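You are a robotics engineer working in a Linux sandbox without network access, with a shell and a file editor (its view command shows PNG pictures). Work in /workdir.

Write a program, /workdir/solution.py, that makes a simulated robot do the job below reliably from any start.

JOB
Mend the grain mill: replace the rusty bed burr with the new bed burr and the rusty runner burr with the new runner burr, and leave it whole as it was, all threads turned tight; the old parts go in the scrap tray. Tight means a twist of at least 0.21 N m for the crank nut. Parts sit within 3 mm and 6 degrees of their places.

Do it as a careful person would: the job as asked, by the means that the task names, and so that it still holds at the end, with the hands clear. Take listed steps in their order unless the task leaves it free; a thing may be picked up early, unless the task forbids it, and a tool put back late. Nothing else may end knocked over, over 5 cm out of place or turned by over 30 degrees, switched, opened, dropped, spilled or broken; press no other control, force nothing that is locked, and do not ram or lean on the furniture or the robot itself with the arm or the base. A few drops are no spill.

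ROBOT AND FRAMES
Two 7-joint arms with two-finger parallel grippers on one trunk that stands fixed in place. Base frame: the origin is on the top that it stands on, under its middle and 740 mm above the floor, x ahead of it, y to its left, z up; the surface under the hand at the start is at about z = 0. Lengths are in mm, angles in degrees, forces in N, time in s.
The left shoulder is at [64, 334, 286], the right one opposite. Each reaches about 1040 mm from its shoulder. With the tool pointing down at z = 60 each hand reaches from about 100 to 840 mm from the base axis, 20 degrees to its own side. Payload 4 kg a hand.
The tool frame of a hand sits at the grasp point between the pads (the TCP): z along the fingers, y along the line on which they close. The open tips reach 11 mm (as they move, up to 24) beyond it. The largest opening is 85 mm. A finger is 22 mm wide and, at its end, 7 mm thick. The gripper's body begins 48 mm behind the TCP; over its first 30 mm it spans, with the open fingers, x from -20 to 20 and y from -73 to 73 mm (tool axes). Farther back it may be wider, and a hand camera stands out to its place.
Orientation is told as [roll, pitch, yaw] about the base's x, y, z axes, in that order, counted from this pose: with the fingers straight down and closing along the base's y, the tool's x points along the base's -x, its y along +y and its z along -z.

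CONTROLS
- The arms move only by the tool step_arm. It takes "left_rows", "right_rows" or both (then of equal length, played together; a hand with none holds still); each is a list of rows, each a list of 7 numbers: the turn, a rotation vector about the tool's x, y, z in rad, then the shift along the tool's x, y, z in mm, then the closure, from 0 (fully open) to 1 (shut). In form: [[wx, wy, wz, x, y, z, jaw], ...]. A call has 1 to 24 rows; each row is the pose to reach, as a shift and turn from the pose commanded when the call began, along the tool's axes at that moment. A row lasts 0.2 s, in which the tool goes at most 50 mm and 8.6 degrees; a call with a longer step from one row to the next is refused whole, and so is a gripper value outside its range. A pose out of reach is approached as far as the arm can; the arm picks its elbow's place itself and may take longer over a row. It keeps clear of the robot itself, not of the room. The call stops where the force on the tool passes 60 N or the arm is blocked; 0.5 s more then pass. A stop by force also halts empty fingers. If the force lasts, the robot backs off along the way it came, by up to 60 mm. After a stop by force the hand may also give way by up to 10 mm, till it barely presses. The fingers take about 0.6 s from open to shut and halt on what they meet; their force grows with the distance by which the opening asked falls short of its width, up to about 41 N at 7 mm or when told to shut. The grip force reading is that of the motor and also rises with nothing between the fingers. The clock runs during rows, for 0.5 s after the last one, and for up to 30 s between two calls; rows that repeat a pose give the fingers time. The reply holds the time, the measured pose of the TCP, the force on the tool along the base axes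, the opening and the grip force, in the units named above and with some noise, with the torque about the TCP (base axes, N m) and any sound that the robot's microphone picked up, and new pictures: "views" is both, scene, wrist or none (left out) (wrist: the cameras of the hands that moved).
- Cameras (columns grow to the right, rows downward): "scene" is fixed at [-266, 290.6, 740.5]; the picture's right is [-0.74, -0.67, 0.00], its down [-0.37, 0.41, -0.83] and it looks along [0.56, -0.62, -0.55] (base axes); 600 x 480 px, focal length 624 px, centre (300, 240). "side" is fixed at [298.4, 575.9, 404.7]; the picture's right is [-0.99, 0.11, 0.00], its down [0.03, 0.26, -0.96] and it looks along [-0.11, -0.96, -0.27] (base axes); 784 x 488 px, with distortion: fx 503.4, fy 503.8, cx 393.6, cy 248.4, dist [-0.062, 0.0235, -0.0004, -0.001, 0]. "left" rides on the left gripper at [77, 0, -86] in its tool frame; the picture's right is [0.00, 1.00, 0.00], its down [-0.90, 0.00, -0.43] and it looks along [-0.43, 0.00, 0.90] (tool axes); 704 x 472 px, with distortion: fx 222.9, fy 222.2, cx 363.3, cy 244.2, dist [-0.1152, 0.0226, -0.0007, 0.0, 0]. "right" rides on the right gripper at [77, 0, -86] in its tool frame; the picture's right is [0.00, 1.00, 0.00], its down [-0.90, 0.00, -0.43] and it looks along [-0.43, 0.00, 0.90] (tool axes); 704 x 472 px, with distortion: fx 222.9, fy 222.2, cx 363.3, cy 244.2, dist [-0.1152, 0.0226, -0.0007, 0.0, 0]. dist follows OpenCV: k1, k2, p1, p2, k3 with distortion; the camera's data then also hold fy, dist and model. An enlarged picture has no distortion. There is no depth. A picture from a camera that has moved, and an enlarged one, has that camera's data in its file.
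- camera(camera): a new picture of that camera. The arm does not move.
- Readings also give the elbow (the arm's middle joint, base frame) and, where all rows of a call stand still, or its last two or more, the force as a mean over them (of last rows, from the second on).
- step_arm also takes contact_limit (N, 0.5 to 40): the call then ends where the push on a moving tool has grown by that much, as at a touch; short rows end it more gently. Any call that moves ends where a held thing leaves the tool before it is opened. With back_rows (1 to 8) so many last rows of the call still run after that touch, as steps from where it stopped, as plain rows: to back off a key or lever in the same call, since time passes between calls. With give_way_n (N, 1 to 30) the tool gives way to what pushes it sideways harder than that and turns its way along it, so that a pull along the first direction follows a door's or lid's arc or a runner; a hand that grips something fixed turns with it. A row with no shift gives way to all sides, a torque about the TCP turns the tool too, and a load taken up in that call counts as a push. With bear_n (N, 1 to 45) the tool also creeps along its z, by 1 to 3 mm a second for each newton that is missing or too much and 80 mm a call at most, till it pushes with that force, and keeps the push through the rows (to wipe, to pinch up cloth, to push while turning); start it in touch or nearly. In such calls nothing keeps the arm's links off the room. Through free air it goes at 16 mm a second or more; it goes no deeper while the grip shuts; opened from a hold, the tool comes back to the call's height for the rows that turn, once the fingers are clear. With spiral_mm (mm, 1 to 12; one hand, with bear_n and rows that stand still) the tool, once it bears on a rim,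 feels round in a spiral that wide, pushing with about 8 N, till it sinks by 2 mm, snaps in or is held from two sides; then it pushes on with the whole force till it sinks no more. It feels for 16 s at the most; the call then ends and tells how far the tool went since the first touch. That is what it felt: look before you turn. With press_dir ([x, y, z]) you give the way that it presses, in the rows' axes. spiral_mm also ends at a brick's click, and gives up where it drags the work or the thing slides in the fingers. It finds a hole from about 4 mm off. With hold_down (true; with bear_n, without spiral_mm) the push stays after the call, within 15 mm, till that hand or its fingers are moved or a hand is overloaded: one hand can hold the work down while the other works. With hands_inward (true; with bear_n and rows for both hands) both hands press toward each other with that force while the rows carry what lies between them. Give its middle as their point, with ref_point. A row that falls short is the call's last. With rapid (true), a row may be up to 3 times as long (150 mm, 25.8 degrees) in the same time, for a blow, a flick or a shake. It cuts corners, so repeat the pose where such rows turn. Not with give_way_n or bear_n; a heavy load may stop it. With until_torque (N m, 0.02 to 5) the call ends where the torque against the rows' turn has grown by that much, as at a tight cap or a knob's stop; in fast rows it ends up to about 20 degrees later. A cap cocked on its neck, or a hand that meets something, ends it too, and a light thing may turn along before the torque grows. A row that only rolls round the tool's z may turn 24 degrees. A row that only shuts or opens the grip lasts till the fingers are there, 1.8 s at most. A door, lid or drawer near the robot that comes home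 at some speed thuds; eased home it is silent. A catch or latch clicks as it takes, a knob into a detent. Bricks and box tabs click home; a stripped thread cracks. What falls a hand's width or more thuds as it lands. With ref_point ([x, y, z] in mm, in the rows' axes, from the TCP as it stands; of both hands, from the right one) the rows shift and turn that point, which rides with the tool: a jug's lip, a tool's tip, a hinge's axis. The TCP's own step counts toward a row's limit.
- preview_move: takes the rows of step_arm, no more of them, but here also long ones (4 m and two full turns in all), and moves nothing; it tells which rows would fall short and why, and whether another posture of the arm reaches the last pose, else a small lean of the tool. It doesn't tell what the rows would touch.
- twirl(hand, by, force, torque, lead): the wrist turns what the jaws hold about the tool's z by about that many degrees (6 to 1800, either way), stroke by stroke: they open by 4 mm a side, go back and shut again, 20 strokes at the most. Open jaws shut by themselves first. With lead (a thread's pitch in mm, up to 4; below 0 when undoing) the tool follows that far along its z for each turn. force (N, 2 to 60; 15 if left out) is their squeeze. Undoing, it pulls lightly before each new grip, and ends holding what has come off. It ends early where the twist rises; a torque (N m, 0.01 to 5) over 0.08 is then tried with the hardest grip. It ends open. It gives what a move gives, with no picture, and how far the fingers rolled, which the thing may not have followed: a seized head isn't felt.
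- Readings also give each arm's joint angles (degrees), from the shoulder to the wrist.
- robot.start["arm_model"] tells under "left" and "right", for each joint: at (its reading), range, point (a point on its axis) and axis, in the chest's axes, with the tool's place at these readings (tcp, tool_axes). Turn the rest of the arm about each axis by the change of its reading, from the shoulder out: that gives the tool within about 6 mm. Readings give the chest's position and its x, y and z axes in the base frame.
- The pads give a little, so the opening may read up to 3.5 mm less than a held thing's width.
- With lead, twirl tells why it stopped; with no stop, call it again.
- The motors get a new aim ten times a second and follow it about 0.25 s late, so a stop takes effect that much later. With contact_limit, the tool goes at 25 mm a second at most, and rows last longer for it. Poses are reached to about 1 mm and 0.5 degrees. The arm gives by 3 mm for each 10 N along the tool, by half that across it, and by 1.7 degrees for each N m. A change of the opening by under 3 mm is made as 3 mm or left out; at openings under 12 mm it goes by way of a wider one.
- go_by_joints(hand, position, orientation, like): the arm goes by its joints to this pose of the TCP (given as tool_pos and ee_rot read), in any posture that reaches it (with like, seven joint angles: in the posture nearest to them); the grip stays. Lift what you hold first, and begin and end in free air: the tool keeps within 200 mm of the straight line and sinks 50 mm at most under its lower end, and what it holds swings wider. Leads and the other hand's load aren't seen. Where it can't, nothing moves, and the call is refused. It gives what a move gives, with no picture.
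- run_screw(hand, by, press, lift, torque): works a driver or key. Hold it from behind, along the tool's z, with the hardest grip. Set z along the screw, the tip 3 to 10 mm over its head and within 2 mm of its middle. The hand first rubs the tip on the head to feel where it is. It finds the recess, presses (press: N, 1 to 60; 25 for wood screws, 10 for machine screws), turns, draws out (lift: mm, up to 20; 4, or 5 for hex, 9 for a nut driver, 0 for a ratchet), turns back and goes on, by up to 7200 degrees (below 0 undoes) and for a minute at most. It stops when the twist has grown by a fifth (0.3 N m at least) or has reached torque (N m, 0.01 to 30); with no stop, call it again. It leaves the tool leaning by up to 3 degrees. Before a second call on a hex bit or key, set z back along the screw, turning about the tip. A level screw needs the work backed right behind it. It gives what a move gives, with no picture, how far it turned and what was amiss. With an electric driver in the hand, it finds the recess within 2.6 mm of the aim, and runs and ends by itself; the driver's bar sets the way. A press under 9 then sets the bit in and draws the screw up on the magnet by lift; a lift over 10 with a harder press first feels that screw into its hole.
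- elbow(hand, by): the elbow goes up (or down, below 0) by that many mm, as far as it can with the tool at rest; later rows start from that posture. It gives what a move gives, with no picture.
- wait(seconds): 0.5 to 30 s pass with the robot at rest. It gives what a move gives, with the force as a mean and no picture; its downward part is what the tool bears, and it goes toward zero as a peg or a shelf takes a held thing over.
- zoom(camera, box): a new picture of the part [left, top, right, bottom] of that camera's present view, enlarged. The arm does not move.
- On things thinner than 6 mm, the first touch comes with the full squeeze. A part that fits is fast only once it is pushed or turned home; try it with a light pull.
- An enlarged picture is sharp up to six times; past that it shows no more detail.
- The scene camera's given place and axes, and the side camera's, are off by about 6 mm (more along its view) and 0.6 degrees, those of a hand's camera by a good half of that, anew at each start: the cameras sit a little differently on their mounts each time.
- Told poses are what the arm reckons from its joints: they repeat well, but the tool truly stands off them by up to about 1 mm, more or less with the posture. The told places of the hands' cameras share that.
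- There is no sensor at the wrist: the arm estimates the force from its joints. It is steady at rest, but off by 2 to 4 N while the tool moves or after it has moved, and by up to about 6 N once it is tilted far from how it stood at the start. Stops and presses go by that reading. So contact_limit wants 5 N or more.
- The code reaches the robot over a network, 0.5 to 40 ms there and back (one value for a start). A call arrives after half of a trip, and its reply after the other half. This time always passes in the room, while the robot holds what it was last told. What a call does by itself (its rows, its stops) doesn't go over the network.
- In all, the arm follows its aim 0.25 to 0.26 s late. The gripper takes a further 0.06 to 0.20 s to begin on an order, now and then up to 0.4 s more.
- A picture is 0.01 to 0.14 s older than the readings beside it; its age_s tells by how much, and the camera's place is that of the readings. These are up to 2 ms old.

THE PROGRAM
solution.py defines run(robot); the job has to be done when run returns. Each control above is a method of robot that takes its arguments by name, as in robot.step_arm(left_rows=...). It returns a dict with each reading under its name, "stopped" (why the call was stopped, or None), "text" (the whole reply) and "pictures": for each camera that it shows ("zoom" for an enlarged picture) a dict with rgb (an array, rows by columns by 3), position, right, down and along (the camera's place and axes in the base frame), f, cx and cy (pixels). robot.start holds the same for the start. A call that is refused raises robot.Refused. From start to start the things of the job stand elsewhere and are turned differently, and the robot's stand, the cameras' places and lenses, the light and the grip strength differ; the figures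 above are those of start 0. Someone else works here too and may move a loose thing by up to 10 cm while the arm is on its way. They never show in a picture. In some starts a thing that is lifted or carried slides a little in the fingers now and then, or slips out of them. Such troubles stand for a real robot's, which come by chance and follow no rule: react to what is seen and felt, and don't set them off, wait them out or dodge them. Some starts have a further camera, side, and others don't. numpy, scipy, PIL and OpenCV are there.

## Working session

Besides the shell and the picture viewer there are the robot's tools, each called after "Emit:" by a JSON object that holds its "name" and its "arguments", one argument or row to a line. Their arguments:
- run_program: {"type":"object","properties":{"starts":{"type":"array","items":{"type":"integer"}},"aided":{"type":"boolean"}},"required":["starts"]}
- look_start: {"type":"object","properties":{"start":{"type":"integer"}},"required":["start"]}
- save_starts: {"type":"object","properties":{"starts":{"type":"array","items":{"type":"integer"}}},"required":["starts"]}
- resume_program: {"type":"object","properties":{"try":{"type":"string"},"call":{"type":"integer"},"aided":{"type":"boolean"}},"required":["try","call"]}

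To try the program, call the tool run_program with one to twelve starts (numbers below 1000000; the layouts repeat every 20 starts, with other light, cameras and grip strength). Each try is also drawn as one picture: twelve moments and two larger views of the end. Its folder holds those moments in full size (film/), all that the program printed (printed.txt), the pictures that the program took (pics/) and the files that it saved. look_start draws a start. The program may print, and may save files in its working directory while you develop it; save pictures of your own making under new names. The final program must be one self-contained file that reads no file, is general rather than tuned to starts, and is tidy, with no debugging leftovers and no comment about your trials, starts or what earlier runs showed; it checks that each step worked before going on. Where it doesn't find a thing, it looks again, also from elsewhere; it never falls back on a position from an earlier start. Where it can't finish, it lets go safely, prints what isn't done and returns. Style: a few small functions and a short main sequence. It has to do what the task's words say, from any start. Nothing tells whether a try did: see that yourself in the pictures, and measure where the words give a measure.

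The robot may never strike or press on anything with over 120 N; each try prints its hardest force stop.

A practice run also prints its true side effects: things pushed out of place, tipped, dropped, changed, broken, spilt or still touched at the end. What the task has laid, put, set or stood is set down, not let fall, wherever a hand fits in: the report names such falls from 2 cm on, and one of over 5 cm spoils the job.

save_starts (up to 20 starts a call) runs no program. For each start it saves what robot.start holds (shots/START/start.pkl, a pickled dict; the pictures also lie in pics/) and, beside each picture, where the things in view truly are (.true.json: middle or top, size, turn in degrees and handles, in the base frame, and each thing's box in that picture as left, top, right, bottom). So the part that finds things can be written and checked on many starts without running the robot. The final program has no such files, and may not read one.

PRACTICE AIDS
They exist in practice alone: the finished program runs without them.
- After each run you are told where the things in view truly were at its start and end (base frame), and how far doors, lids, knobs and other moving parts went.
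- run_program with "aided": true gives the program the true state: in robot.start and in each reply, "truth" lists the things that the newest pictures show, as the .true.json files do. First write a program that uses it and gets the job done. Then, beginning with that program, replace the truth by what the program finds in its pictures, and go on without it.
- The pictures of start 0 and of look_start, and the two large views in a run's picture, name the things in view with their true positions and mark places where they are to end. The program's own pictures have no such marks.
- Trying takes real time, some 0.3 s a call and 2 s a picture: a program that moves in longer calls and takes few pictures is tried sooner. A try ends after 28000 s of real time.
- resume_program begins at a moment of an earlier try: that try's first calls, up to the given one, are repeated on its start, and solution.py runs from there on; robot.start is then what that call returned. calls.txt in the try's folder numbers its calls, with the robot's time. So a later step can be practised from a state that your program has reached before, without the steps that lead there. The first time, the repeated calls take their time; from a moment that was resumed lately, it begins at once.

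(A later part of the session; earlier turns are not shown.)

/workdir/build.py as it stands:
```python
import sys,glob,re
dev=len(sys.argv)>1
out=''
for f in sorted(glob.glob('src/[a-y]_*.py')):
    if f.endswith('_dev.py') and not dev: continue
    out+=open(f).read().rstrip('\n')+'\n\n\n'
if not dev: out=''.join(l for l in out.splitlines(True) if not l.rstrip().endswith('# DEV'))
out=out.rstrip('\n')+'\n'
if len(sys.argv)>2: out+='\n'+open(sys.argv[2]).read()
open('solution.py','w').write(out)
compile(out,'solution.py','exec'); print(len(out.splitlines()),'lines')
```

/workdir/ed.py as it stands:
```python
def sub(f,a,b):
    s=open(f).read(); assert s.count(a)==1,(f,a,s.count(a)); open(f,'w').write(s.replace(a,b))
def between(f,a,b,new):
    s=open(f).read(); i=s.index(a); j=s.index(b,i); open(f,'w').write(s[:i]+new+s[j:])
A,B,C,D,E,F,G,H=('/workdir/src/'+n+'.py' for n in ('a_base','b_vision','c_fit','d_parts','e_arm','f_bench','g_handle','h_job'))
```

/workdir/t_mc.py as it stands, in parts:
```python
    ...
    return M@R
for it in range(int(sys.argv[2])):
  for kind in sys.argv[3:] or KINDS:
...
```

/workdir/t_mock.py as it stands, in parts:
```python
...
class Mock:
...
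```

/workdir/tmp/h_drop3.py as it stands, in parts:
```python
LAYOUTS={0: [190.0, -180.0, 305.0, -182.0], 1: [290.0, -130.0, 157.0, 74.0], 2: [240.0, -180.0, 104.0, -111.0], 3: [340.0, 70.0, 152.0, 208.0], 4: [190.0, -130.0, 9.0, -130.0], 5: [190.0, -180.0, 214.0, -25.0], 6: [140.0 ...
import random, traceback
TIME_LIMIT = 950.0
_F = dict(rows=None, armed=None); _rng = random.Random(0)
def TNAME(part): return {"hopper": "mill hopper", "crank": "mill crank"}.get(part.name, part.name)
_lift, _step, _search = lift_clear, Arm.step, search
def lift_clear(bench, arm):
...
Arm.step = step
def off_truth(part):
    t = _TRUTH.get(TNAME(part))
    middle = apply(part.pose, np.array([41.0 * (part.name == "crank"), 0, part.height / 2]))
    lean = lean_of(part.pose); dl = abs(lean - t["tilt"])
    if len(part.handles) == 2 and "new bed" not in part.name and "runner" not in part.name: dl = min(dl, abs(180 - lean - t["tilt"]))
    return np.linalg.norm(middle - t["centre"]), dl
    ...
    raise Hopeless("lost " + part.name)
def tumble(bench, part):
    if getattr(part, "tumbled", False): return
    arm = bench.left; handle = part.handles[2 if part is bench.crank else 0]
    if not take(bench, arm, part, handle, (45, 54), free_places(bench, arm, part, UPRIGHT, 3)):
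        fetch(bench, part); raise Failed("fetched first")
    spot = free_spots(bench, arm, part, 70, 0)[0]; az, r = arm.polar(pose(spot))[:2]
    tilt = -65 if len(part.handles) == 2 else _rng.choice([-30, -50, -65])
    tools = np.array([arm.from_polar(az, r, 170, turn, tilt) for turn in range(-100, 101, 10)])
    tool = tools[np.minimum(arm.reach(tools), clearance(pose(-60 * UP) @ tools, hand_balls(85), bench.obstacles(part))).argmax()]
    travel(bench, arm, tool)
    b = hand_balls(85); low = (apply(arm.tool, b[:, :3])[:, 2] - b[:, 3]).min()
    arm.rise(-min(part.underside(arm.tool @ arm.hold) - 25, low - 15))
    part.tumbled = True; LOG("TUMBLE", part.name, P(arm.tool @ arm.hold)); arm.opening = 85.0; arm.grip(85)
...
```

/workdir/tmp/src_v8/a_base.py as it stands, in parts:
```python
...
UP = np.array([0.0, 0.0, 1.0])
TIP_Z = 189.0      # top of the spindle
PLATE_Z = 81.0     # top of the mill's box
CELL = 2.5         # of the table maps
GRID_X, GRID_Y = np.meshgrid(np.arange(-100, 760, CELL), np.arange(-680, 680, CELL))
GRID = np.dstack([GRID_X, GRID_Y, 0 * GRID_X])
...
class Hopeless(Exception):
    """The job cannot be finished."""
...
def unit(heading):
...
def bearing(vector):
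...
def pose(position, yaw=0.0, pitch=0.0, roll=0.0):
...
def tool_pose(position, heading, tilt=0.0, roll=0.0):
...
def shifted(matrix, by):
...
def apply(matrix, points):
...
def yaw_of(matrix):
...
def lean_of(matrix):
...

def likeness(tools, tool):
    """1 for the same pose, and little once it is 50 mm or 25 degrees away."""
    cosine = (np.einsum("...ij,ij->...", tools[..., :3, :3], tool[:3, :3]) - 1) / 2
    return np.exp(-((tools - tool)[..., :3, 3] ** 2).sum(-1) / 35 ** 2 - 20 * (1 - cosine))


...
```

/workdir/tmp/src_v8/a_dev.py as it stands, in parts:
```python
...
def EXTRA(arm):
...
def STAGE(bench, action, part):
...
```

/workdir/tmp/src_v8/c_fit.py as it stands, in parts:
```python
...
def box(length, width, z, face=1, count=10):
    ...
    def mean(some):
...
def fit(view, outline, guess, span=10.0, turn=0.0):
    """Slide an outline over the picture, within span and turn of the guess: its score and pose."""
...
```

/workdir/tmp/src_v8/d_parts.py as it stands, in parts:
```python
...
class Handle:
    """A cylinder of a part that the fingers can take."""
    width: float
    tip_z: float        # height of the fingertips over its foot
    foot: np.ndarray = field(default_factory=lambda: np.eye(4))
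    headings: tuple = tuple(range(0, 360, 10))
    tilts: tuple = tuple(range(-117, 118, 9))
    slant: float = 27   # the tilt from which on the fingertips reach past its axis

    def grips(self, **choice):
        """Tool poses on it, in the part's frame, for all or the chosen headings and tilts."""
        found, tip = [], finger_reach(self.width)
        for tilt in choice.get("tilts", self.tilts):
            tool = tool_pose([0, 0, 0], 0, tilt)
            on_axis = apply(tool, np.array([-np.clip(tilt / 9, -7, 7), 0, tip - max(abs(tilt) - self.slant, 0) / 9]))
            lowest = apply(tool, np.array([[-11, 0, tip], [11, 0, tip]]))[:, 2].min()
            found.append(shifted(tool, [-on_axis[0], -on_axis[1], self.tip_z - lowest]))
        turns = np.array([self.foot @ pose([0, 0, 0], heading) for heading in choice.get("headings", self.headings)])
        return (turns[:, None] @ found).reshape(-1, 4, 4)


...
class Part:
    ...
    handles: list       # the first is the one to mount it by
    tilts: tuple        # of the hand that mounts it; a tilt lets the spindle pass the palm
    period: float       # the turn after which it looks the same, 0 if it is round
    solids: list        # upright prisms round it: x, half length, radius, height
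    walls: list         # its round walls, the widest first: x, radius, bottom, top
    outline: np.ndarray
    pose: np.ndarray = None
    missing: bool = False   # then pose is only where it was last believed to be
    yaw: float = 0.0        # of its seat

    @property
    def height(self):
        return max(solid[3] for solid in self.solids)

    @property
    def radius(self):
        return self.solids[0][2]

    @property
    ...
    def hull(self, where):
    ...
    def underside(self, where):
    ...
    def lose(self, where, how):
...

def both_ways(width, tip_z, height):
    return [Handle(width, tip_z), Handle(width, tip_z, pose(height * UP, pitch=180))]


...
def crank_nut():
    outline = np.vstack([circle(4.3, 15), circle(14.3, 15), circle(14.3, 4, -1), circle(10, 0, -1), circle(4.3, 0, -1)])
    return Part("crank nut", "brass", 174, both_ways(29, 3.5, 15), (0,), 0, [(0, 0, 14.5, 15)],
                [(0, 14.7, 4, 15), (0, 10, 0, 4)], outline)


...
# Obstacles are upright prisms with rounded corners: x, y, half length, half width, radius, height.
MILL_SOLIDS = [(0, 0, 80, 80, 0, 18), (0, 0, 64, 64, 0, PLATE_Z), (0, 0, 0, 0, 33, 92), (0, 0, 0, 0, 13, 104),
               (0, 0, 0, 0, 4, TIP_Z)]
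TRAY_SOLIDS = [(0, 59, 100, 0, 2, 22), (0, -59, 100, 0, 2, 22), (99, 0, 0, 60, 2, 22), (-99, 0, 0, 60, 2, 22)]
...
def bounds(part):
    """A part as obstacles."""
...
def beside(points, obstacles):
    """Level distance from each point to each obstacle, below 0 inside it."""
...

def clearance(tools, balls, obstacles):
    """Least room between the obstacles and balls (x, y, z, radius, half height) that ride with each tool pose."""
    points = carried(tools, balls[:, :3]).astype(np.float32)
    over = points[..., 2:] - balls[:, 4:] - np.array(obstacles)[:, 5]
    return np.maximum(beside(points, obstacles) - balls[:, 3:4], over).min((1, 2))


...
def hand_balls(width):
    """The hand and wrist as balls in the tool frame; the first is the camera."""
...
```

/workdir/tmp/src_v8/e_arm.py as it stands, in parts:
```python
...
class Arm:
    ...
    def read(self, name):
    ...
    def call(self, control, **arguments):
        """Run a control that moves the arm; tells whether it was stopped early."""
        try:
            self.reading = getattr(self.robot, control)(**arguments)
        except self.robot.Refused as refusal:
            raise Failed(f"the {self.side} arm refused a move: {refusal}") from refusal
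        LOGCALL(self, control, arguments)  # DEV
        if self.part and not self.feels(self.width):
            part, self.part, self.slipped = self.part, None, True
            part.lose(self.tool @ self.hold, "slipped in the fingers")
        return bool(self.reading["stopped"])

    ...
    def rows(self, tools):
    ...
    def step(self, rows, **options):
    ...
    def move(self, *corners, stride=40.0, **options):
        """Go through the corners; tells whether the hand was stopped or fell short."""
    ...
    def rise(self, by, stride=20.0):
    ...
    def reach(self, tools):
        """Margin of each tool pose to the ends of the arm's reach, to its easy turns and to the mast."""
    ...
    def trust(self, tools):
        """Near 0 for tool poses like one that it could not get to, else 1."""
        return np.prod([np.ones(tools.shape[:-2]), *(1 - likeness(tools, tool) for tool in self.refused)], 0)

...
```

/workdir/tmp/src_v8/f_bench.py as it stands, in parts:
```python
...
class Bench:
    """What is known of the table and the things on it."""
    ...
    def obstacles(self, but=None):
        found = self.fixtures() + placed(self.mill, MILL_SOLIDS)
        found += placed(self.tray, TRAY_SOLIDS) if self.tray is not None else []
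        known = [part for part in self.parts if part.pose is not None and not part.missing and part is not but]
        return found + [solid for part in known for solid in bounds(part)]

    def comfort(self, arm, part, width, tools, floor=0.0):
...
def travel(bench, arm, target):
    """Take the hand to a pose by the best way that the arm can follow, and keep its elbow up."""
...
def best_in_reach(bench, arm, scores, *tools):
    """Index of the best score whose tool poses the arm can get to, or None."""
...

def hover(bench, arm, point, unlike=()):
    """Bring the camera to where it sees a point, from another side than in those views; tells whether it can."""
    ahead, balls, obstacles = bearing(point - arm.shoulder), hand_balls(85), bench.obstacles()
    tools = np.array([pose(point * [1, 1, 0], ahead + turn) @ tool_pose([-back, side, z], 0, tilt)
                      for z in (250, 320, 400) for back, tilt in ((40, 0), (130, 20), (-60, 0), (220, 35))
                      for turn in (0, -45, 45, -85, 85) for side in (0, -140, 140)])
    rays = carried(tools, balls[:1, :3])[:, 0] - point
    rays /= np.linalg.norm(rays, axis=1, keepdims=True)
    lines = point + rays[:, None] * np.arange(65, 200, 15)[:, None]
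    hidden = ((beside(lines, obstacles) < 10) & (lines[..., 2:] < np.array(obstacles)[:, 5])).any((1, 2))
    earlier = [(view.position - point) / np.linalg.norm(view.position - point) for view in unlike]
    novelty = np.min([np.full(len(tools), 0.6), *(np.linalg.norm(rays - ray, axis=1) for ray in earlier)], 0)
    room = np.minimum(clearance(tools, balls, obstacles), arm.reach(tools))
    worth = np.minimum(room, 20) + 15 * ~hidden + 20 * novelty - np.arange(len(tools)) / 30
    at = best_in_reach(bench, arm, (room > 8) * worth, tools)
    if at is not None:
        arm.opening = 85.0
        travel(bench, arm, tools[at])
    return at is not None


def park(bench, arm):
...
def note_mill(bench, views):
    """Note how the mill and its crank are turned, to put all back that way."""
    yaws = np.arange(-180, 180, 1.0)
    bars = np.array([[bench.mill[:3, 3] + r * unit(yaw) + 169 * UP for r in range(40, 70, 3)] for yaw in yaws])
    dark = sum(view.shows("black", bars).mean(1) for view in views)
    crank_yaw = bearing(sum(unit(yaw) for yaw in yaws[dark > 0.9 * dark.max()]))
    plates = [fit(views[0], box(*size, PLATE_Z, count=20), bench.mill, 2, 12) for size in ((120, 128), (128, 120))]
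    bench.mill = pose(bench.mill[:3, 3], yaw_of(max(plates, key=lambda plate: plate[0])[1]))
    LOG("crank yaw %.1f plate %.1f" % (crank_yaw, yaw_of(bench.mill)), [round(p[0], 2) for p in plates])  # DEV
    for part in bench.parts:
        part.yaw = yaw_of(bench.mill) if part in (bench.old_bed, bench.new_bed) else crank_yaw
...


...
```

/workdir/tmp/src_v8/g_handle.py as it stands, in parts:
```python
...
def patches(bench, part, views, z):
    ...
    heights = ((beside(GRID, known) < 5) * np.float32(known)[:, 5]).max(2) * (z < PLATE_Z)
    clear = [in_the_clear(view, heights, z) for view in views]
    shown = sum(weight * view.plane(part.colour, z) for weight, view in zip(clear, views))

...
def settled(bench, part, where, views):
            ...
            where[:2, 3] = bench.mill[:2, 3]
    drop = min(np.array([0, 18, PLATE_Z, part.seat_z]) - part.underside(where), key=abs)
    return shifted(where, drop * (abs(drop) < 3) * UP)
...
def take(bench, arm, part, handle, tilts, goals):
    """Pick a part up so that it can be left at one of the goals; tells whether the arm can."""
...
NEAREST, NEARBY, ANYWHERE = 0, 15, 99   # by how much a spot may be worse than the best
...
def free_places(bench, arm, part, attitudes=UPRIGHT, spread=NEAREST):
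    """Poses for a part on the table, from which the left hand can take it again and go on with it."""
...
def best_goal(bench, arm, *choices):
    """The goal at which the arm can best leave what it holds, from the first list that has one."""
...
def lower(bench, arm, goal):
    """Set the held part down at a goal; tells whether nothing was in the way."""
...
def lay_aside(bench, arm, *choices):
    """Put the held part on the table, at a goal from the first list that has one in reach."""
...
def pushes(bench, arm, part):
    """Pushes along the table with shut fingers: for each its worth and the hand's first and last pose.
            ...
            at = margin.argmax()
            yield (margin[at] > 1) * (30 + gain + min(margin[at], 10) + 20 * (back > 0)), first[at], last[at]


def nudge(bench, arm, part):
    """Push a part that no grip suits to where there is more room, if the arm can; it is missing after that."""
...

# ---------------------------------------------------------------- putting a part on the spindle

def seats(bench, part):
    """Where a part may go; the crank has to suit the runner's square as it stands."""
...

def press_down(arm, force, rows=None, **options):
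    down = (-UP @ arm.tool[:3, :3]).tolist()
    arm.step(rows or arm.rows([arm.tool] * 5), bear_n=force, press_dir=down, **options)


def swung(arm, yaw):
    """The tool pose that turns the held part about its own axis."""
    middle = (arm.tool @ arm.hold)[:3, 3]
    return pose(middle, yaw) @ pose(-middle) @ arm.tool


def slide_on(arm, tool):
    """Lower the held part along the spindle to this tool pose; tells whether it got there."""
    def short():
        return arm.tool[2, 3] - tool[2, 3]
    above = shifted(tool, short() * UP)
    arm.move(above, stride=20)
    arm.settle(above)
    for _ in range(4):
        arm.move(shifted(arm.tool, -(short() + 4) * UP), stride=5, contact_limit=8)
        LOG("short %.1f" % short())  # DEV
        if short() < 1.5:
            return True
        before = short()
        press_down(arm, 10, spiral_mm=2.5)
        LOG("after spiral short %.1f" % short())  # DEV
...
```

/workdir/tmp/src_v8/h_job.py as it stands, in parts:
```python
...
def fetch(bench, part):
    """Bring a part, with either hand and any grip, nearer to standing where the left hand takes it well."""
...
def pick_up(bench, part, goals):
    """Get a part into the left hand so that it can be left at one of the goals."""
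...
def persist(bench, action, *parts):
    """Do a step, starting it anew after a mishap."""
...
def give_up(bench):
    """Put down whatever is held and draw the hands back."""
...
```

View /workdir/tmp/m.png

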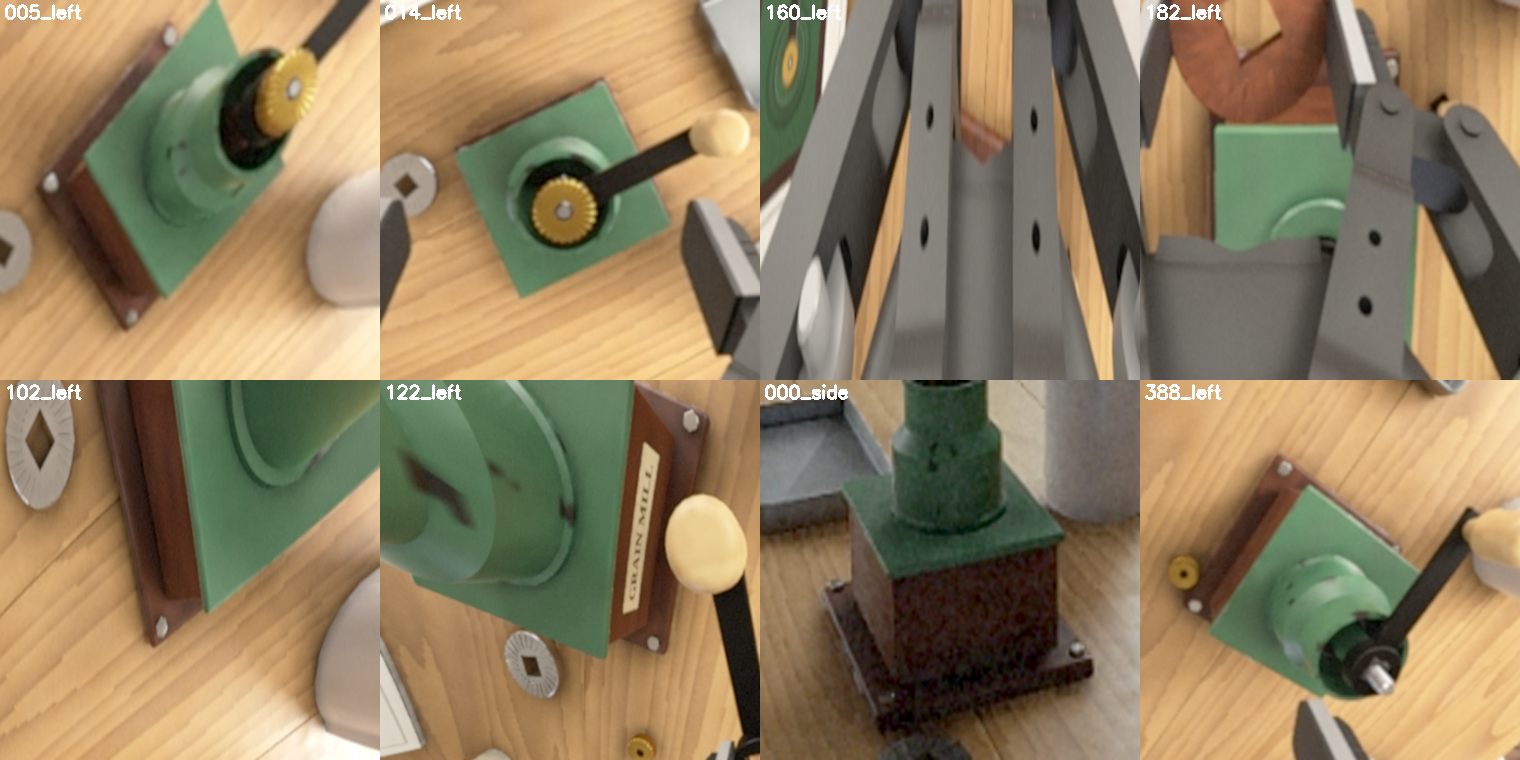

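```bash
cd /workdir
cat > e9.py <<'E'
from ed import *
sub(A,'PLATE_Z = 81.0     # top of the mill\'s box\n','PLATE_Z = 81.0     # top of the mill\'s box\nBASE_Z = 12.0      # top of the slab under that box\n')
sub(D,'''    slant: float = 27   # the tilt from which on the fingertips reach past its axis
''','''    slant: float = 27   # the tilt from which on the fingertips reach past its axis
    offsets: tuple = (0,)   # of the fingers' middle from its axis
''')
sub(D,'''        for tilt in choice.get("tilts", self.tilts):
            tool = tool_pose([0, 0, 0], 0, tilt)
            on_axis = apply(tool, np.array([-np.clip(tilt / 9, -7, 7), 0, tip - max(abs(tilt) - self.slant, 0) / 9]))
''','''        for tilt, offset in product(choice.get("tilts", self.tilts), self.offsets):
            tool, depth = tool_pose([0, 0, 0], 0, tilt), max(abs(tilt) - self.slant, 0) / 9
            on_axis = apply(tool, np.array([offset - np.clip(tilt / 9, -7, 7), 0, tip - depth]))
''')
sub(D,'''    yaw: float = 0.0        # of its seat
''','''    yaw: float = 0.0        # of its seat
    pushed: list = field(default_factory=list)      # tool poses from which it has been pushed
''')
sub(D,'''def both_ways(width, tip_z, height):
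    return [Handle(width, tip_z), Handle(width, tip_z, pose(height * UP, pitch=180))]
''','''def both_ways(width, tip_z, height, **more):
    return [Handle(width, tip_z, foot, **more) for foot in (np.eye(4), pose(height * UP, pitch=180))]
''')
sub(D,'''    return Part("crank nut", "brass", 174, both_ways(29, 3.5, 15), (0,), 0, [(0, 0, 14.5, 15)],
                [(0, 14.7, 4, 15), (0, 10, 0, 4)], outline)
''','''    handles = both_ways(29, 3.5, 15) + both_ways(29, 3.5, 15, tilts=(-18, 0, 18), offsets=(-5, 5))
    walls = [(0, 14.7, 4, 15), (0, 10, 0, 4)]
    return Part("crank nut", "brass", 174, handles, (0,), 0, [(0, 0, 14.5, 15)], walls, outline)
''')
sub(D,'''MILL_SOLIDS = [(0, 0, 80, 80, 0, 18), (0, 0, 64, 64, 0, PLATE_Z), (0, 0, 0, 0, 33, 92), (0, 0, 0, 0, 13, 104),
               (0, 0, 0, 0, 4, TIP_Z)]''','''MILL_SOLIDS = [(0, 0, 75, 80, 0, BASE_Z + 3), (0, 0, 60, 64, 0, PLATE_Z), (0, 0, 0, 0, 33, 92), (0, 0, 0, 0, 13, 104),
               (0, 0, 0, 0, 4, TIP_Z)]''')
sub(D,'''def clearance(tools, balls, obstacles):''','''def pared(obstacles, points):
    """The obstacles, made slimmer where they overlap points at which something else has been seen."""
    obstacles = np.array(obstacles)
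    depths = -beside(points, obstacles) * (points[:, 2:] < obstacles[:, 5] - 4)
    obstacles[:, 4] -= np.clip(depths.max(0), 0, 10)
    return list(obstacles)


def clearance(tools, balls, obstacles):''')
sub(F,'''        return found + [solid for part in known for solid in bounds(part)]
''','''        found += [solid for part in known for solid in bounds(part)]
        return pared(found, but.hull(but.pose)) if but and but.underside(but.pose) < 3 else found
''')
sub(F,'''    plates = [fit(views[0], box(*size, PLATE_Z, count=20), bench.mill, 2, 12) for size in ((120, 128), (128, 120))]
    bench.mill = pose(bench.mill[:3, 3], yaw_of(max(plates, key=lambda plate: plate[0])[1]))
''','''    ways = (bench.mill, bench.mill @ pose([0, 0, 0], 90))
    plates = [fit(views[0], box(120, 128, PLATE_Z, count=20), way, 2, 12) for way in ways]
    bench.mill = pose(bench.mill[:3, 3], yaw_of(max(plates, key=lambda plate: plate[0])[1]))
''')
sub(G,'np.array([0, 18, PLATE_Z, part.seat_z])','np.array([0, BASE_Z, PLATE_Z, part.seat_z])')
sub(G,'min(margin[at], 10) + 20 * (back > 0))','min(margin[at], 10) + 30 * (back > 0))')
between(G,'def nudge(','# ---------------------------------------------------------------- putting a part','''def press_down(arm, force, rows=None, **options):
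    down = (-UP @ arm.tool[:3, :3]).tolist()
    arm.step(rows or arm.rows([arm.tool] * 5), bear_n=force, press_dir=down, **options)


def nudge(bench, arm, part):
    """Push a part that no grip suits to where there is more room, in a way not yet tried; it is missing after that."""
    worth, firsts, lasts = map(np.array, zip((0, arm.tool, arm.tool), *pushes(bench, arm, part)))
    at = best_in_reach(bench, arm, worth * unlike(firsts, part.pushed), firsts, lasts)
    if at is None:
        return
    first, shift = firsts[at], (lasts - firsts)[at][:3, 3]
    part.pushed.append(first)
    arm.opening = 0.0
    travel(bench, arm, shifted(first, 90 * UP))
    if not arm.move(first, stride=5, contact_limit=8):
        arm.move(shifted(arm.tool, shift), stride=5, contact_limit=16)
    elif arm.tool[2, 3] < first[2, 3] + np.ptp(part.hull(part.pose)[:, 2]) / 2 + 5:
        press_down(arm, 8, arm.rows([shifted(arm.tool, share * shift) for share in np.linspace(-0.2, 1, 24).clip(0)]))
    arm.rise(90)
    LOG("nudged by", np.round(shift), arm.side, "at z %.0f" % first[2, 3], "from", P(part.pose))  # DEV
    part.lose(shifted(part.pose, shift * 0.7), "had to be pushed clear")


''')
sub(G,'''def press_down(arm, force, rows=None, **options):
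    down = (-UP @ arm.tool[:3, :3]).tolist()
    arm.step(rows or arm.rows([arm.tool] * 5), bear_n=force, press_dir=down, **options)


def swung''','def swung')
sub(A,'''def likeness(tools, tool):
    """1 for the same pose, and little once it is 50 mm or 25 degrees away."""
    cosine = (np.einsum("...ij,ij->...", tools[..., :3, :3], tool[:3, :3]) - 1) / 2
    return np.exp(-((tools - tool)[..., :3, 3] ** 2).sum(-1) / 35 ** 2 - 20 * (1 - cosine))
''','''def unlike(poses, others):
    """For each pose, 0 if it is one of the others, and nearly 1 once it is 50 mm or 25 degrees away from all."""
    result = np.ones(poses.shape[:-2])
    for other in others:
        cosine = (np.einsum("...ij,ij->...", poses[..., :3, :3], other[:3, :3]) - 1) / 2
        result *= 1 - np.exp(-((poses - other)[..., :3, 3] ** 2).sum(-1) / 35 ** 2 - 20 * (1 - cosine))
    return result
''')
sub(E,'return np.prod([np.ones(tools.shape[:-2]), *(1 - likeness(tools, tool) for tool in self.refused)], 0)','return unlike(tools, self.refused)')
sub(F,'def hover(bench, arm, point, unlike=()):','def hover(bench, arm, point, views=()):')
sub(F,'for view in unlike]','for view in views]')
E
python3 e9.py && grep -n "likeness\|unlike" src/*.py | cut -c1-140 && python3 build.py dev && python3 t_fail4.py fail_250.pkl | grep -v "^travel\|preview" | cut -c1-150 | head -40
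```

```text
src/a_base.py:81:def unlike(poses, others):
src/e_arm.py:110:        return unlike(tools, self.refused)
src/g_handle.py:442:    at = best_in_reach(bench, arm, worth * unlike(firsts, part.pushed), firsts, lasts)
1844 lines
== fail_250.pkl 10 (329.0 -130.0 15.0 y180.0 l180.0) mill [ 238.6 -179.7]
plan crank nut left grips 4 pairs 0
plan crank nut left grips 6 pairs 0
plan crank nut left grips 4 pairs 233
try 23.0 [-59. 536.  30.  59. -18.   0.] [-55. 292.  30. -25. -18.   0.]
try 37.2 [-55. 292.  30. -25. -18.  -0.]
set down at (225.0 95.0 15.0 y100.0 l180.0) short -0.0
plan crank nut left grips 119 pairs 10
try 9.0 [-54. 299.  28.  14. -45.   0.] [  1. 534.  27. -61.  44.  14.]
try 7.2 [  1. 534.  27. -61.  44.  14.]
set down at (596.8 327.9 14.7 y20.0 l90.0) short -0.0
plan crank nut left grips 41 pairs 6
try 8.4 [ -3. 547.  29. -71. -27.   8.] [-10. 573.  24. -80.  63.   0.]
try 4.5 [-10. 573.  24. -80.  63.  -0.]
set down at (625.0 220.0 -0.0 y-60.0 l0.0) short -0.0
plan crank nut left grips 24 pairs 552
try 43.1 [-11. 576.  28.  51.   0.   0.] [-71. 541. 202.  11.   0.   0.]
ok
```

```bash
cd /workdir; for d in runs/012_* runs/014_* runs/015_* runs/019_*; do s=$(grep -v "^t \|mill is mended" $d/printed.txt | sed 's/the //; s/ in the fingers//; s/ burr//' | uniq -c | awk '{$1=$1};1' | tr '\n' ';' | cut -c1-260); [ -n "$s" ] && echo "${d#runs/}: $s"; done; (ROLL=1 timeout 550 python3 t_mc.py 601 4 nut0 nut90 nut180 > tmp/mc1.txt 2>&1 & ROLL=1 timeout 550 python3 t_mc.py 602 4 nut0 nut90 nut180 > tmp/mc2.txt 2>&1; wait); cat tmp/mc1.txt tmp/mc2.txt | cut -c1-200
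```

```text
012_start103: 1 new bed slipped out of the fingers;1 hopper slipped out of the fingers;
012_start104: 1 rusty bed slipped out of the fingers;1 rusty bed cannot be taken as it must; not done: scrap rusty bed burr, mount new bed burr, mount new runner burr, mount hopper, mount crank, mount crank nut;
012_start105: 1 new runner slipped out of the fingers;1 new runner was not found; not done: mount new runner burr, mount hopper, mount crank, mount crank nut;
012_start106: 1 new bed is out of reach; not done: mount new bed burr, mount new runner burr, mount hopper, mount crank, mount crank nut;
012_start108: 1 new bed is out of reach; not done: mount new bed burr, mount new runner burr, mount hopper, mount crank, mount crank nut;
012_start109: 1 crank nut slipped out of the fingers;1 crank nut is not on the spindle;1 crank nut was not found; not done: unscrew crank nut, take_off crank nut, take_off crank, take_off hopper, scrap rusty runner, scrap rusty bed burr, mount new bed burr, mount new runner
014_start203: 2 new bed slipped;
014_start204: 1 new bed is not where it was;1 new bed does not go on;1 new bed slipped;
014_start205: 1 new bed has shifted;1 hopper slipped;
014_start206: 3 something lies where crank was to go;4 crank cannot be brought to its place;1 it keeps going wrong; not done: take_off crank, take_off hopper, scrap rusty runner, scrap rusty bed burr, mount new bed burr, mount new runner burr, mount hopper, mount crank, fas
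014_start208: 1 new bed is not where it was;1 new bed slipped;1 new bed has shifted;1 hopper is not where it was;1 crank nut is not where it was;2 crank nut slipped;1 crank nut is not where it was put;1 crank nut was not found; not done: fasten crank nut;
014_start214: 1 hopper slipped;1 new bed is not where it was;1 new bed could not be gripped;
014_start218: 1 crank nut slipped;
015_start221: 1 crank nut is not where it was;
015_start224: 1 hopper is not where it was;
015_start231: 1 rusty runner slipped;5 crank nut slipped;
015_start236: 1 hopper is not where it was;
019_start242: 1 new bed slipped;1 hopper slipped;1 crank nut is not where it was;
019_start243: 1 new bed slipped;4 crank slipped;
019_start244: 1 crank slipped;
019_start250: 2 crank nut slipped;10 crank nut had to be pushed clear;1 it keeps going wrong; not done: fasten crank nut;
nut0 K 6 (133.7 15.5 0.0 y43.2 l0.0) mill [140. -80.] near 1 ok | R21 42 | nudges 0 | far 167 | room 20.0 reach 99 2s
the crank nut had to be pushed clear
nut90 K 8 (316.7 60.5 14.7 y145.7 l90.0) mill [140. -30.] near -0 ok | - - - - R- R- R27 30 40 | nudges 1 | far 505 | room 20.0 reach 99 34s
nut180 K 19 (250.0 33.2 15.0 y32.9 l180.0) mill [340. -30.] near 0 ok | 5. 26 43 | nudges 0 | far 593 | room 20.0 reach 99 19s
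nut0 K 0 (60.6 23.7 0.0 y-118.2 l0.0) mill [ 190. -180.] near -9 ok | 21 43 | nudges 0 | far 176 | room 20.0 reach 99 1s
the crank nut had to be pushed clear
nut90 K 0 (279.5 -196.7 14.6 y163.9 l90.0) mill [ 190. -180.] near 2 ok | - - 11 26 43 | nudges 1 | far 610 | room 20.0 reach 99 20s
nut180 K 4 (99.4 -110.9 15.0 y-72.6 l180.0) mill [ 190. -130.] near 1 ok | - - 20 23 - - 47 20 | nudges 0 | far 337 | room 20.0 reach 99 33s
nut0 K 11 (250.0 115.4 0.0 y176.4 l0.0) mill [340.  70.] near 0 ok | R20 43 | nudges 0 | far 181 | room 20.0 reach 99 4s
the crank nut had to be pushed clear
nut90 K 4 (276.5 262.0 14.7 y2.6 l90.0) mill [ 190. -130.] near 0 ok | - - 34 16 43 | nudges 1 | far 437 | room 20.0 reach 99 25s
nut180 K 4 (245.4 -302.4 15.0 y129.3 l180.0) mill [ 190. -130.] near 2 ok | - - 23 23 - - 47 20 | nudges 0 | far 337 | room 20.0 reach 99 30s
nut0 K 14 (149.9 -81.3 0.0 y-100.3 l0.0) mill [240. -30.] near 0 ok | 21 | nudges 0 | far 0 | room 20.0 reach 99 0s
nut90 K 1 (382.0 -139.0 14.6 y-85.0 l90.0) mill [ 290. -130.] near 1 ok | - 23 22 | nudges 0 | far 257 | room 20.0 reach 99 9s
nut180 K 4 (259.3 -35.0 15.0 y33.9 l180.0) mill [ 190. -130.] near 0 ok | - - 25 23 - - 47 20 | nudges 0 | far 337 | room 20.0 reach 99 31s
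nut0 K 12 (259.1 -35.3 0.0 y9.4 l0.0) mill [ 290. -130.] near 0 ok | 21 43 | nudges 0 | far 165 | room 20.0 reach 99 1s
the crank nut is out of reach
the crank nut is out of reach
the crank nut is out of reach
the crank nut is out of reach
the crank nut is out of reach
the crank nut is out of reach
the crank nut is out of reach
the crank nut is out of reach
the crank nut is out of reach
the crank nut is out of reach
the crank nut is out of reach
the crank nut is out of reach
nut90 K 16 (63.0 -24.9 14.6 y88.5 l90.0) mill [340.  70.] near -12 FAIL it keeps going wrong |  | nudges 0 | far 0 | room 20.0 reach 99 239s
nut180 K 9 (106.6 -282.5 15.0 y-2.1 l180.0) mill [240. -80.] near 2 ok | 5. 22 | nudges 0 | far 656 | room 4.0 reach 99 16s
nut0 K 11 (252.7 -17.3 0.0 y-130.7 l0.0) mill [340.  70.] near 0 ok | 22 | nudges 0 | far 0 | room 20.0 reach 99 0s
nut90 K 1 (208.8 -124.2 14.6 y-59.3 l90.0) mill [ 290. -130.] near 1 ok | R- R19 16 41 | nudges 0 | far 208 | room 20.0 reach 99 17s
nut180 K 3 (184.5 176.6 15.0 y-7.1 l180.0) mill [340.  70.] near 2 ok | 8. 22 | nudges 0 | far 545 | room 20.0 reach -10 19s
nut0 K 9 (220.3 -182.8 0.0 y-149.8 l0.0) mill [240. -80.] near 1 ok | 22 43 | nudges 0 | far 175 | room 20.0 reach 99 2s
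nut90 K 0 (160.9 -80.8 14.7 y8.9 l90.0) mill [ 190. -180.] near 2 ok | - - R- R22 23 | nudges 0 | far 351 | room 20.0 reach 99 12s
```

```bash
cd /workdir && python3 - <<'E'
s=open('tmp/h_drop3.py').read()
head=s[:s.index('_lift, _step, _search')].replace('TIME_LIMIT = 950.0','TIME_LIMIT = 720.0')
mid=s[s.index('def off_truth'):s.index('def tumble')]
new='''
def wall(bench, name):
    """points on a wall and its outward normal"""
    if name[0] == "m":
        k = "xyXY".index(name[1]); n = unit(yaw_of(bench.mill) + 90 * k); base = bench.mill[:3, 3] + (75, 80)[k % 2] * n; along = (50, 30, 0, -30, -50)
    elif name == "leaflet":
        o = bench.others[0]; n = -unit(o[6]); base = np.array([o[0], o[1], 0]) + o[2] * n; along = (-150, -100, -50, 0, 50, 100, 150)
    elif name == "tray":
        n = bench.tray[:3, 0] * np.sign(bench.tray[1, 0]); base = bench.tray[:3, 3] + 101 * n; along = (0, 30, -30)
    elif name == "mast":
        n = unit(10.); base = 60 * n; along = (0, 10)
    return [base + a * np.cross(UP, n) for a in along], n
def carry_to(bench, part, choices):
    for goals in choices:
        for arm, other in ((bench.left, bench.right), (bench.right, bench.left)):
            park(bench, other); g = goals(arm) if callable(goals) else goals
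            if any(take(bench, arm, part, h, h.tilts, g) for h in part.handles[:2]):
                goal = best_goal(bench, arm, g); lower(bench, arm, goal); return True
    return False
def on_edge(bench, part):
    sides = [pose([0, 0, 0], roll=90) @ pose([0, 0, 0], spin) for spin in range(0, 360, 60)]
    if abs(lean_of(part.pose) - 90) > 20 and not carry_to(bench, part, [lambda arm: free_places(bench, arm, part, sides, ANYWHERE)]): raise Hopeless("harness: no edge")
def overturn(bench, part):
    global onward_ease
    if lean_of(part.pose) > 150: return
    on_edge(bench, part); keep, onward_ease = onward_ease, lambda b, p, poses: np.ones(len(poses))
    try:
        if not carry_to(bench, part, [lambda arm: free_places(bench, arm, part, [pose([0, 0, 0], pitch=180)], ANYWHERE)]): raise Hopeless("harness: no overturn")
    finally: onward_ease = keep
def against(name):
    def against(bench, part):
        if getattr(part, "at", None) == name: part.at = None; return
        points, n = wall(bench, name); R = shifted(part.pose, -part.pose[:3, 3]); edge = abs(lean_of(R) - 90) < 20
        turns = [pose([0, 0, 0], bearing(n) + s - bearing(R[:3, 2])) @ R for s in (90, -90)] if edge else [pose([0, 0, 0], y) @ R for y in range(0, 360, 30)]
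        def goals(d):
            out = [shifted(T, p + (part.radius + d) * n - apply(T, part.middle) * [1, 1, 0] - part.underside(T) * UP) for p in points for T in turns]
            return [g for g in out if beside(part.hull(g), bench.obstacles(part)).min() > 12]
        if not carry_to(bench, part, [goals(20), goals(35), goals(55)]): raise Hopeless("harness: cannot place")
        arm = bench.left; park(bench, bench.right); middle = apply(part.pose, part.middle) * [1, 1, 0]; d = (middle - points[0]) @ n - part.radius
        fingers = Handle(0, 0).grips(headings=bearing(n) + np.arange(0, 360, 90), tilts=(-30, -15, 0, 15, 30))
        first, last = (pose(middle + k * n + 3 * UP) @ fingers for k in (part.radius + 22, part.radius + 7 - d - 5))
        O = bench.obstacles(part); m = np.min([clearance(first, hand_balls(0), O), clearance(last, hand_balls(0), O) + 4, arm.reach(first)], 0); at = m.argmax()
        if m[at] < 1: raise Hopeless("harness: cannot shove")
        arm.opening = 0.0; travel(bench, arm, shifted(first[at], 90 * UP)); arm.move(first[at], stride=5, contact_limit=8); arm.move(last[at], stride=2, contact_limit=5)
        arm.move(shifted(arm.tool, 10 * n)); arm.rise(90); part.at = name; LOG("SHOVED", name, P(part.pose), "by %.0f" % d)
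        part.lose(shifted(part.pose, -d * n), "was shoved")
    return against
def recover(bench, part):
    pick_up(bench, part, seats(bench, part)); LOG("RECOVERED", part.name)
    lay_aside(bench, bench.left, free_places(bench, bench.left, part))
_pushes = pushes
def drag(bench, part):
    global pushes
    if getattr(part, "shoved", False):
        part.shoved = False; return
    part.shoved = True; middle = apply(part.pose, part.core).mean(0); part.pushed.clear()
    def pushes(b, a, p):
        for w, f, l in _pushes(b, a, p):
            tip = apply(f, np.array([0, 0, 24.7])); d = np.linalg.norm((part.hull(part.pose).mean(0) - tip)[:2])
            if beside(tip[None], bounds(part)).min() < -4: yield w, f, l
    try: park(bench, bench.right); nudge(bench, bench.left, part)
    finally: pushes = _pushes
    part.shoved = False; LOG("NO DRAG")
def plan_of(b, K):
    n = b.nut; O = lambda p: (take_off, p); A = lambda w, p=n: (against(w), p); R = lambda p=n: (recover, p); Dg = lambda p=n: (drag, p); E = (on_edge, n); U = (overturn, n)
    return {1: [O(n), A("mx"), R(), Dg(), Dg(), A("my"), R()], 5: [O(n), U, A("mx"), R()], 6: [O(n), E, A("my"), R(), E, Dg(), R()], 7: [O(n), A("leaflet"), R(), A("tray"), R()],
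            8: [O(n), E, A("leaflet"), R()], 9: [O(n), U, A("leaflet"), R()], 11: [O(n), A("mX"), R(), A("mast"), R()], 12: [O(n), E, A("mX"), R(), E, A("mx"), R()],
            10: [O(n), U, Dg(), A("my"), R()], 13: [O(n), E, A("tray"), R(), E, A("mx"), R()],
            15: [A("mx", b.new_bed), R(b.new_bed), A("leaflet", b.new_runner), R(b.new_runner), A("leaflet", b.new_bed), R(b.new_bed)],
            19: [Dg(b.new_bed), O(n), O(b.crank), Dg(b.crank), Dg(b.crank), Dg(), E, Dg(), R()]}[K]
def run(robot):
    b = bench = Bench(Arm(robot, "left"), Arm(robot, "right"))
    persist(bench, survey)
    me = np.r_[b.mill[:2, 3], b.new_bed.pose[:2, 3]]; K = min(LAYOUTS, key=lambda k: np.linalg.norm(me - LAYOUTS[k])); _rng.seed(K + 200); LOG("LAYOUT", K)
    for k, (action, part) in enumerate(plan_of(b, K)):
        STAGE(bench, action, part)
        try:
            persist(bench, action, part); print("ok", action.__name__, part.name, bench.left.reading["t"])
        except (Hopeless, robot.Refused) as e:
            print("FAILED", action.__name__, part.name, e); LOG("FAILED", action.__name__, part.name, e)
            give_up(bench)
            if "harness" not in str(e): break
        except Exception:
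            print(traceback.format_exc()); LOG(traceback.format_exc()); break
        bench.left.refused.clear()
    EXTRA(bench.left)
'''
open('tmp/h_wall.py','w').write(head+'_search = search\n'+mid+new)
E
python3 build.py dev tmp/h_wall.py && cat > t_hw.py <<'E'
import sys
Ks=[int(a) for a in sys.argv[1:]]
src=open('t_mc.py').read(); a=src.index('for it in range'); sys.argv=[sys.argv[0],'99']
exec(src[:a])
for K in Ks:
    _LOG=open('hw%d.txt'%K,'w'); r=Mock(K); t=time.time(); print('== K',K,flush=True); run(r); _LOG.close(); print('%.0fs'%(time.time()-t),flush=True)
E
(timeout 570 python3 t_hw.py 1 5 6 7 8 15 > tmp/mc1.txt 2>&1 & timeout 570 python3 t_hw.py 9 11 12 10 13 19 > tmp/mc2.txt 2>&1; wait); cat tmp/mc1.txt tmp/mc2.txt | sed 's/crank nut/nut/' | cut -c1-100 | tr '\n' ';' | sed 's/== /\n/g' | cut -c1-700
```

```text
1959 lines

K 1;ok take_off nut 121.41428571428621;the nut was shoved;ok against nut 154.7142857142851;ok recover nut 177.21428571428413;the nut had to be pushed clear;ok drag nut 188.21428571428362;the nut had to be pushed clear;ok drag nut 196.81428571428324;the nut was shoved;ok against nut 227.4142857142819;ok recover nut 263.21428571428044;11s;
K 5;ok take_off nut 119.81428571428617;ok overturn nut 156.91428571428514;the nut was shoved;ok against nut 232.9142857142819;ok recover nut 315.31428571427836;53s;
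K 6;ok take_off nut 119.61428571428617;ok on_edge nut 141.01428571428573;the nut was shoved;ok against nut 181.2142857142839;the nut had to be pushed clear;ok recover nut 278.21428571428;ok on_edge nut 300.014285714279;the nut had to be pushed clear;ok drag nut 310.41428571427855;ok recover nut 353.1142857142767;46s;
K 7;ok take_off nut 119.61428571428618;the nut was shoved;ok against nut 151.51428571428528;ok recover nut 185.9142857142839;the nut was shoved;ok against nut 218.21428571428248;ok recover nut 234.81428571428182;8s;
K 8;ok take_off nut 120.81428571428619;ok on_edge nut 144.41428571428554;the nut was shoved;ok against nut 172.2142857142844;the nut had to be pushed clear;ok recover nut 272.7142857142803;35s;
K 15;FAILED against new bed burr harness: cannot place;the new bed burr cannot be taken as it must;the new bed burr cannot be taken as it must;the new bed burr cannot be taken as it must;the new bed burr cannot be taken as it must;the new bed burr cannot be taken as it must;the new bed burr cannot be taken as it must;FAILED recover new bed burr the time is up;26s;
K 9;ok take_off nut 122.91428571428622;ok overturn nut 160.914285714285;the nut was shoved;ok against nut 243.2142857142814;the nut had to be pushed clear;ok recover nut 341.0142857142772;86s;
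K 11;ok take_off nut 122.71428571428623;the nut was shoved;ok against nut 151.5142857142853;ok recover nut 190.2142857142837;Traceback (most recent call last):;  File "<string>", line 1951, in run;  File "<string>", line 1807, in persist;  File "<string>", line 1906, in against;  File "<string>", line 1878, in wall;ValueError: substring not found;;3s;
K 12;ok take_off nut 121.41428571428621;ok on_edge nut 132.2142857142863;the nut was shoved;ok against nut 207.71428571428305;the nut had to be pushed clear;ok recover nut 298.7142857142792;ok on_edge nut 323.71428571427805;FAILED against nut harness: cannot shove;ok recover nut 442.5142857142731;68s;
K 10;ok take_off nut 119.61428571428618;ok overturn nut 153.41428571428528;ok drag nut 153.41428571428528;the nut was shoved;ok against nut 241.01428571428167;ok recover nut 330.21428571427776;35s;
K 13;ok take_off nut 119.41428571428618;ok on_edge nut 141.4142857142857;the nut was shoved;ok against nut 184.31428571428376;ok recover nut 241.01428571428136;ok on_edge nut 263.0142857142804;the nut was shoved;ok against nut 296.3142857142789;the nut had to be pushed clear;ok recover nut 374.5142857142757;56s;
K 19;the new bed burr had to be pushed clear;ok drag new bed burr 19.399999999999984;ok take_off nut 132.0142857142861;ok take_off crank 149.4142857142854;the crank had to be pushed clear;ok drag crank 159.81428571428492;the crank had to be pushed clear;ok drag crank 169.0142857142845;the nut had to be pushed clear;ok drag nut 181.21428571428393;ok on_edge nut 199.81428571428316;ok drag nut 199.81428571428316;ok recover nut 236.3142857142817;27s;
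```

```bash
cd /workdir && grep -A6 "===== drag" tmp/mock/hw10.txt | cut -c1-150; grep -B3 "===== drag" tmp/mock/hw10.txt | cut -c1-150;  grep -h "^nudged" tmp/mock/hw{6,8,9,12,13,19}.txt; grep -h "^SHOVED" tmp/mock/hw{6,8,9,12,13}.txt
```

```text
===== drag crank nut
NO DRAG
===== against crank nut
plan crank nut right grips 204 pairs 1392
try 48.6 [-21. 556.  30.  51. -18.   0.] [ 64. 300.  30.  26. -18.   0.]
preview 8 every row is in reach
preview 10 every row is in reach
travel room 20 reach 3 via [149, 154]
set down at (575.0 -530.0 15.0 y-140.0 l180.0) short 0.0
travel room 20 reach 3 via [114]
===== drag crank nut
nudged by [35. 61.  0.] left at z 41 from (162.5 14.5 14.6 y-90.0 l90.0)
nudged by [-61.  35.   0.] left at z 42 from (482.8 -356.6 14.7 y80.0 l90.0)
nudged by [-35.  61.   0.] left at z 39 from (319.1 -300.3 14.6 y2.0 l90.0)
nudged by [-39.  10.   0.] left at z 34 from (350.5 -222.0 15.0 y-110.0 l180.0)
nudged by [-49.  49.   0.] left at z 39 from (200.5 -172.5 14.6 y-0.0 l90.0)
nudged by [61. 35.  0.] left at z 39 from (279.5 -37.5 14.6 y-0.0 l90.0)
nudged by [-18. -68.   0.] left at z 33 from (282.0 278.0 0.0 y-164.0 l0.0)
nudged by [-10.  39.   0.] left at z 31 from (380.4 184.8 0.0 y-100.0 l0.0)
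nudged by [-10.  39.   0.] left at z 29 from (373.1 211.9 0.7 y-100.0 l2.8)
nudged by [18. 68.  0.] left at z 34 from (175.0 -80.0 0.0 y-20.0 l0.0)
SHOVED my (162.5 34.5 14.6 y-90.0 l90.0) by 20
SHOVED leaflet (299.1 -301.0 14.6 y2.0 l90.0) by 20
SHOVED leaflet (330.5 -222.0 15.0 y-110.0 l180.0) by 20
SHOVED mX (180.5 -172.5 14.6 y-0.0 l90.0) by 20
SHOVED tray (207.5 -234.5 14.6 y90.0 l90.0) by 20
SHOVED mx (299.5 -37.5 14.6 y-0.0 l90.0) by 20
```

```bash
cd /workdir && python3 - <<'E'
from ed import *
sub(D,'both_ways(29, 3.5, 15, tilts=(-18, 0, 18), offsets=(-5, 5))','both_ways(29, 2.5, 15, tilts=(-18, 0, 18), offsets=(-5, 5))')
T='tmp/h_wall.py'
sub(T,'if name[0] == "m":','if name[0] == "m" and len(name) == 2:')
sub(T,'''def recover(bench, part):
''','''def recover(bench, part):
    if part is not bench.nut: return fetch(bench, part)
''')
sub(T,'part.handles[:2]):','part.handles[:2 if part is bench.nut else 1]):')
sub(T,'10: [O(n), U, Dg(), A("my"), R()]','10: [O(n), U, A("my"), Dg(), R()]')
E
python3 build.py dev tmp/h_wall.py; (timeout 570 python3 t_hw.py 15 11 > tmp/mc1.txt 2>&1 & timeout 570 python3 t_hw.py 10 > tmp/mc2.txt 2>&1; wait); cat tmp/mc1.txt tmp/mc2.txt | sed 's/crank nut/nut/' | cut -c1-100 | tr '\n' ';' | sed 's/== /\n/g' | cut -c1-700
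```

```text
1960 lines

K 15;FAILED against new bed burr harness: cannot place;ok recover new bed burr 36.999999999999986;the new runner burr was shoved;ok against new runner burr 73.20000000000039;ok recover new runner burr 93.10000000000059;the new bed burr was shoved;ok against new bed burr 132.7000000000008;ok recover new bed burr 155.19999999999985;23s;
K 11;ok take_off nut 122.71428571428623;the nut was shoved;ok against nut 151.5142857142853;ok recover nut 190.2142857142837;the nut was shoved;ok against nut 237.71428571428177;ok recover nut 273.31428571428035;9s;
K 10;ok take_off nut 119.61428571428618;ok overturn nut 153.41428571428528;the nut was shoved;ok against nut 241.01428571428167;the nut had to be pushed clear;ok drag nut 251.4142857142812;ok recover nut 317.11428571427837;39s;
```

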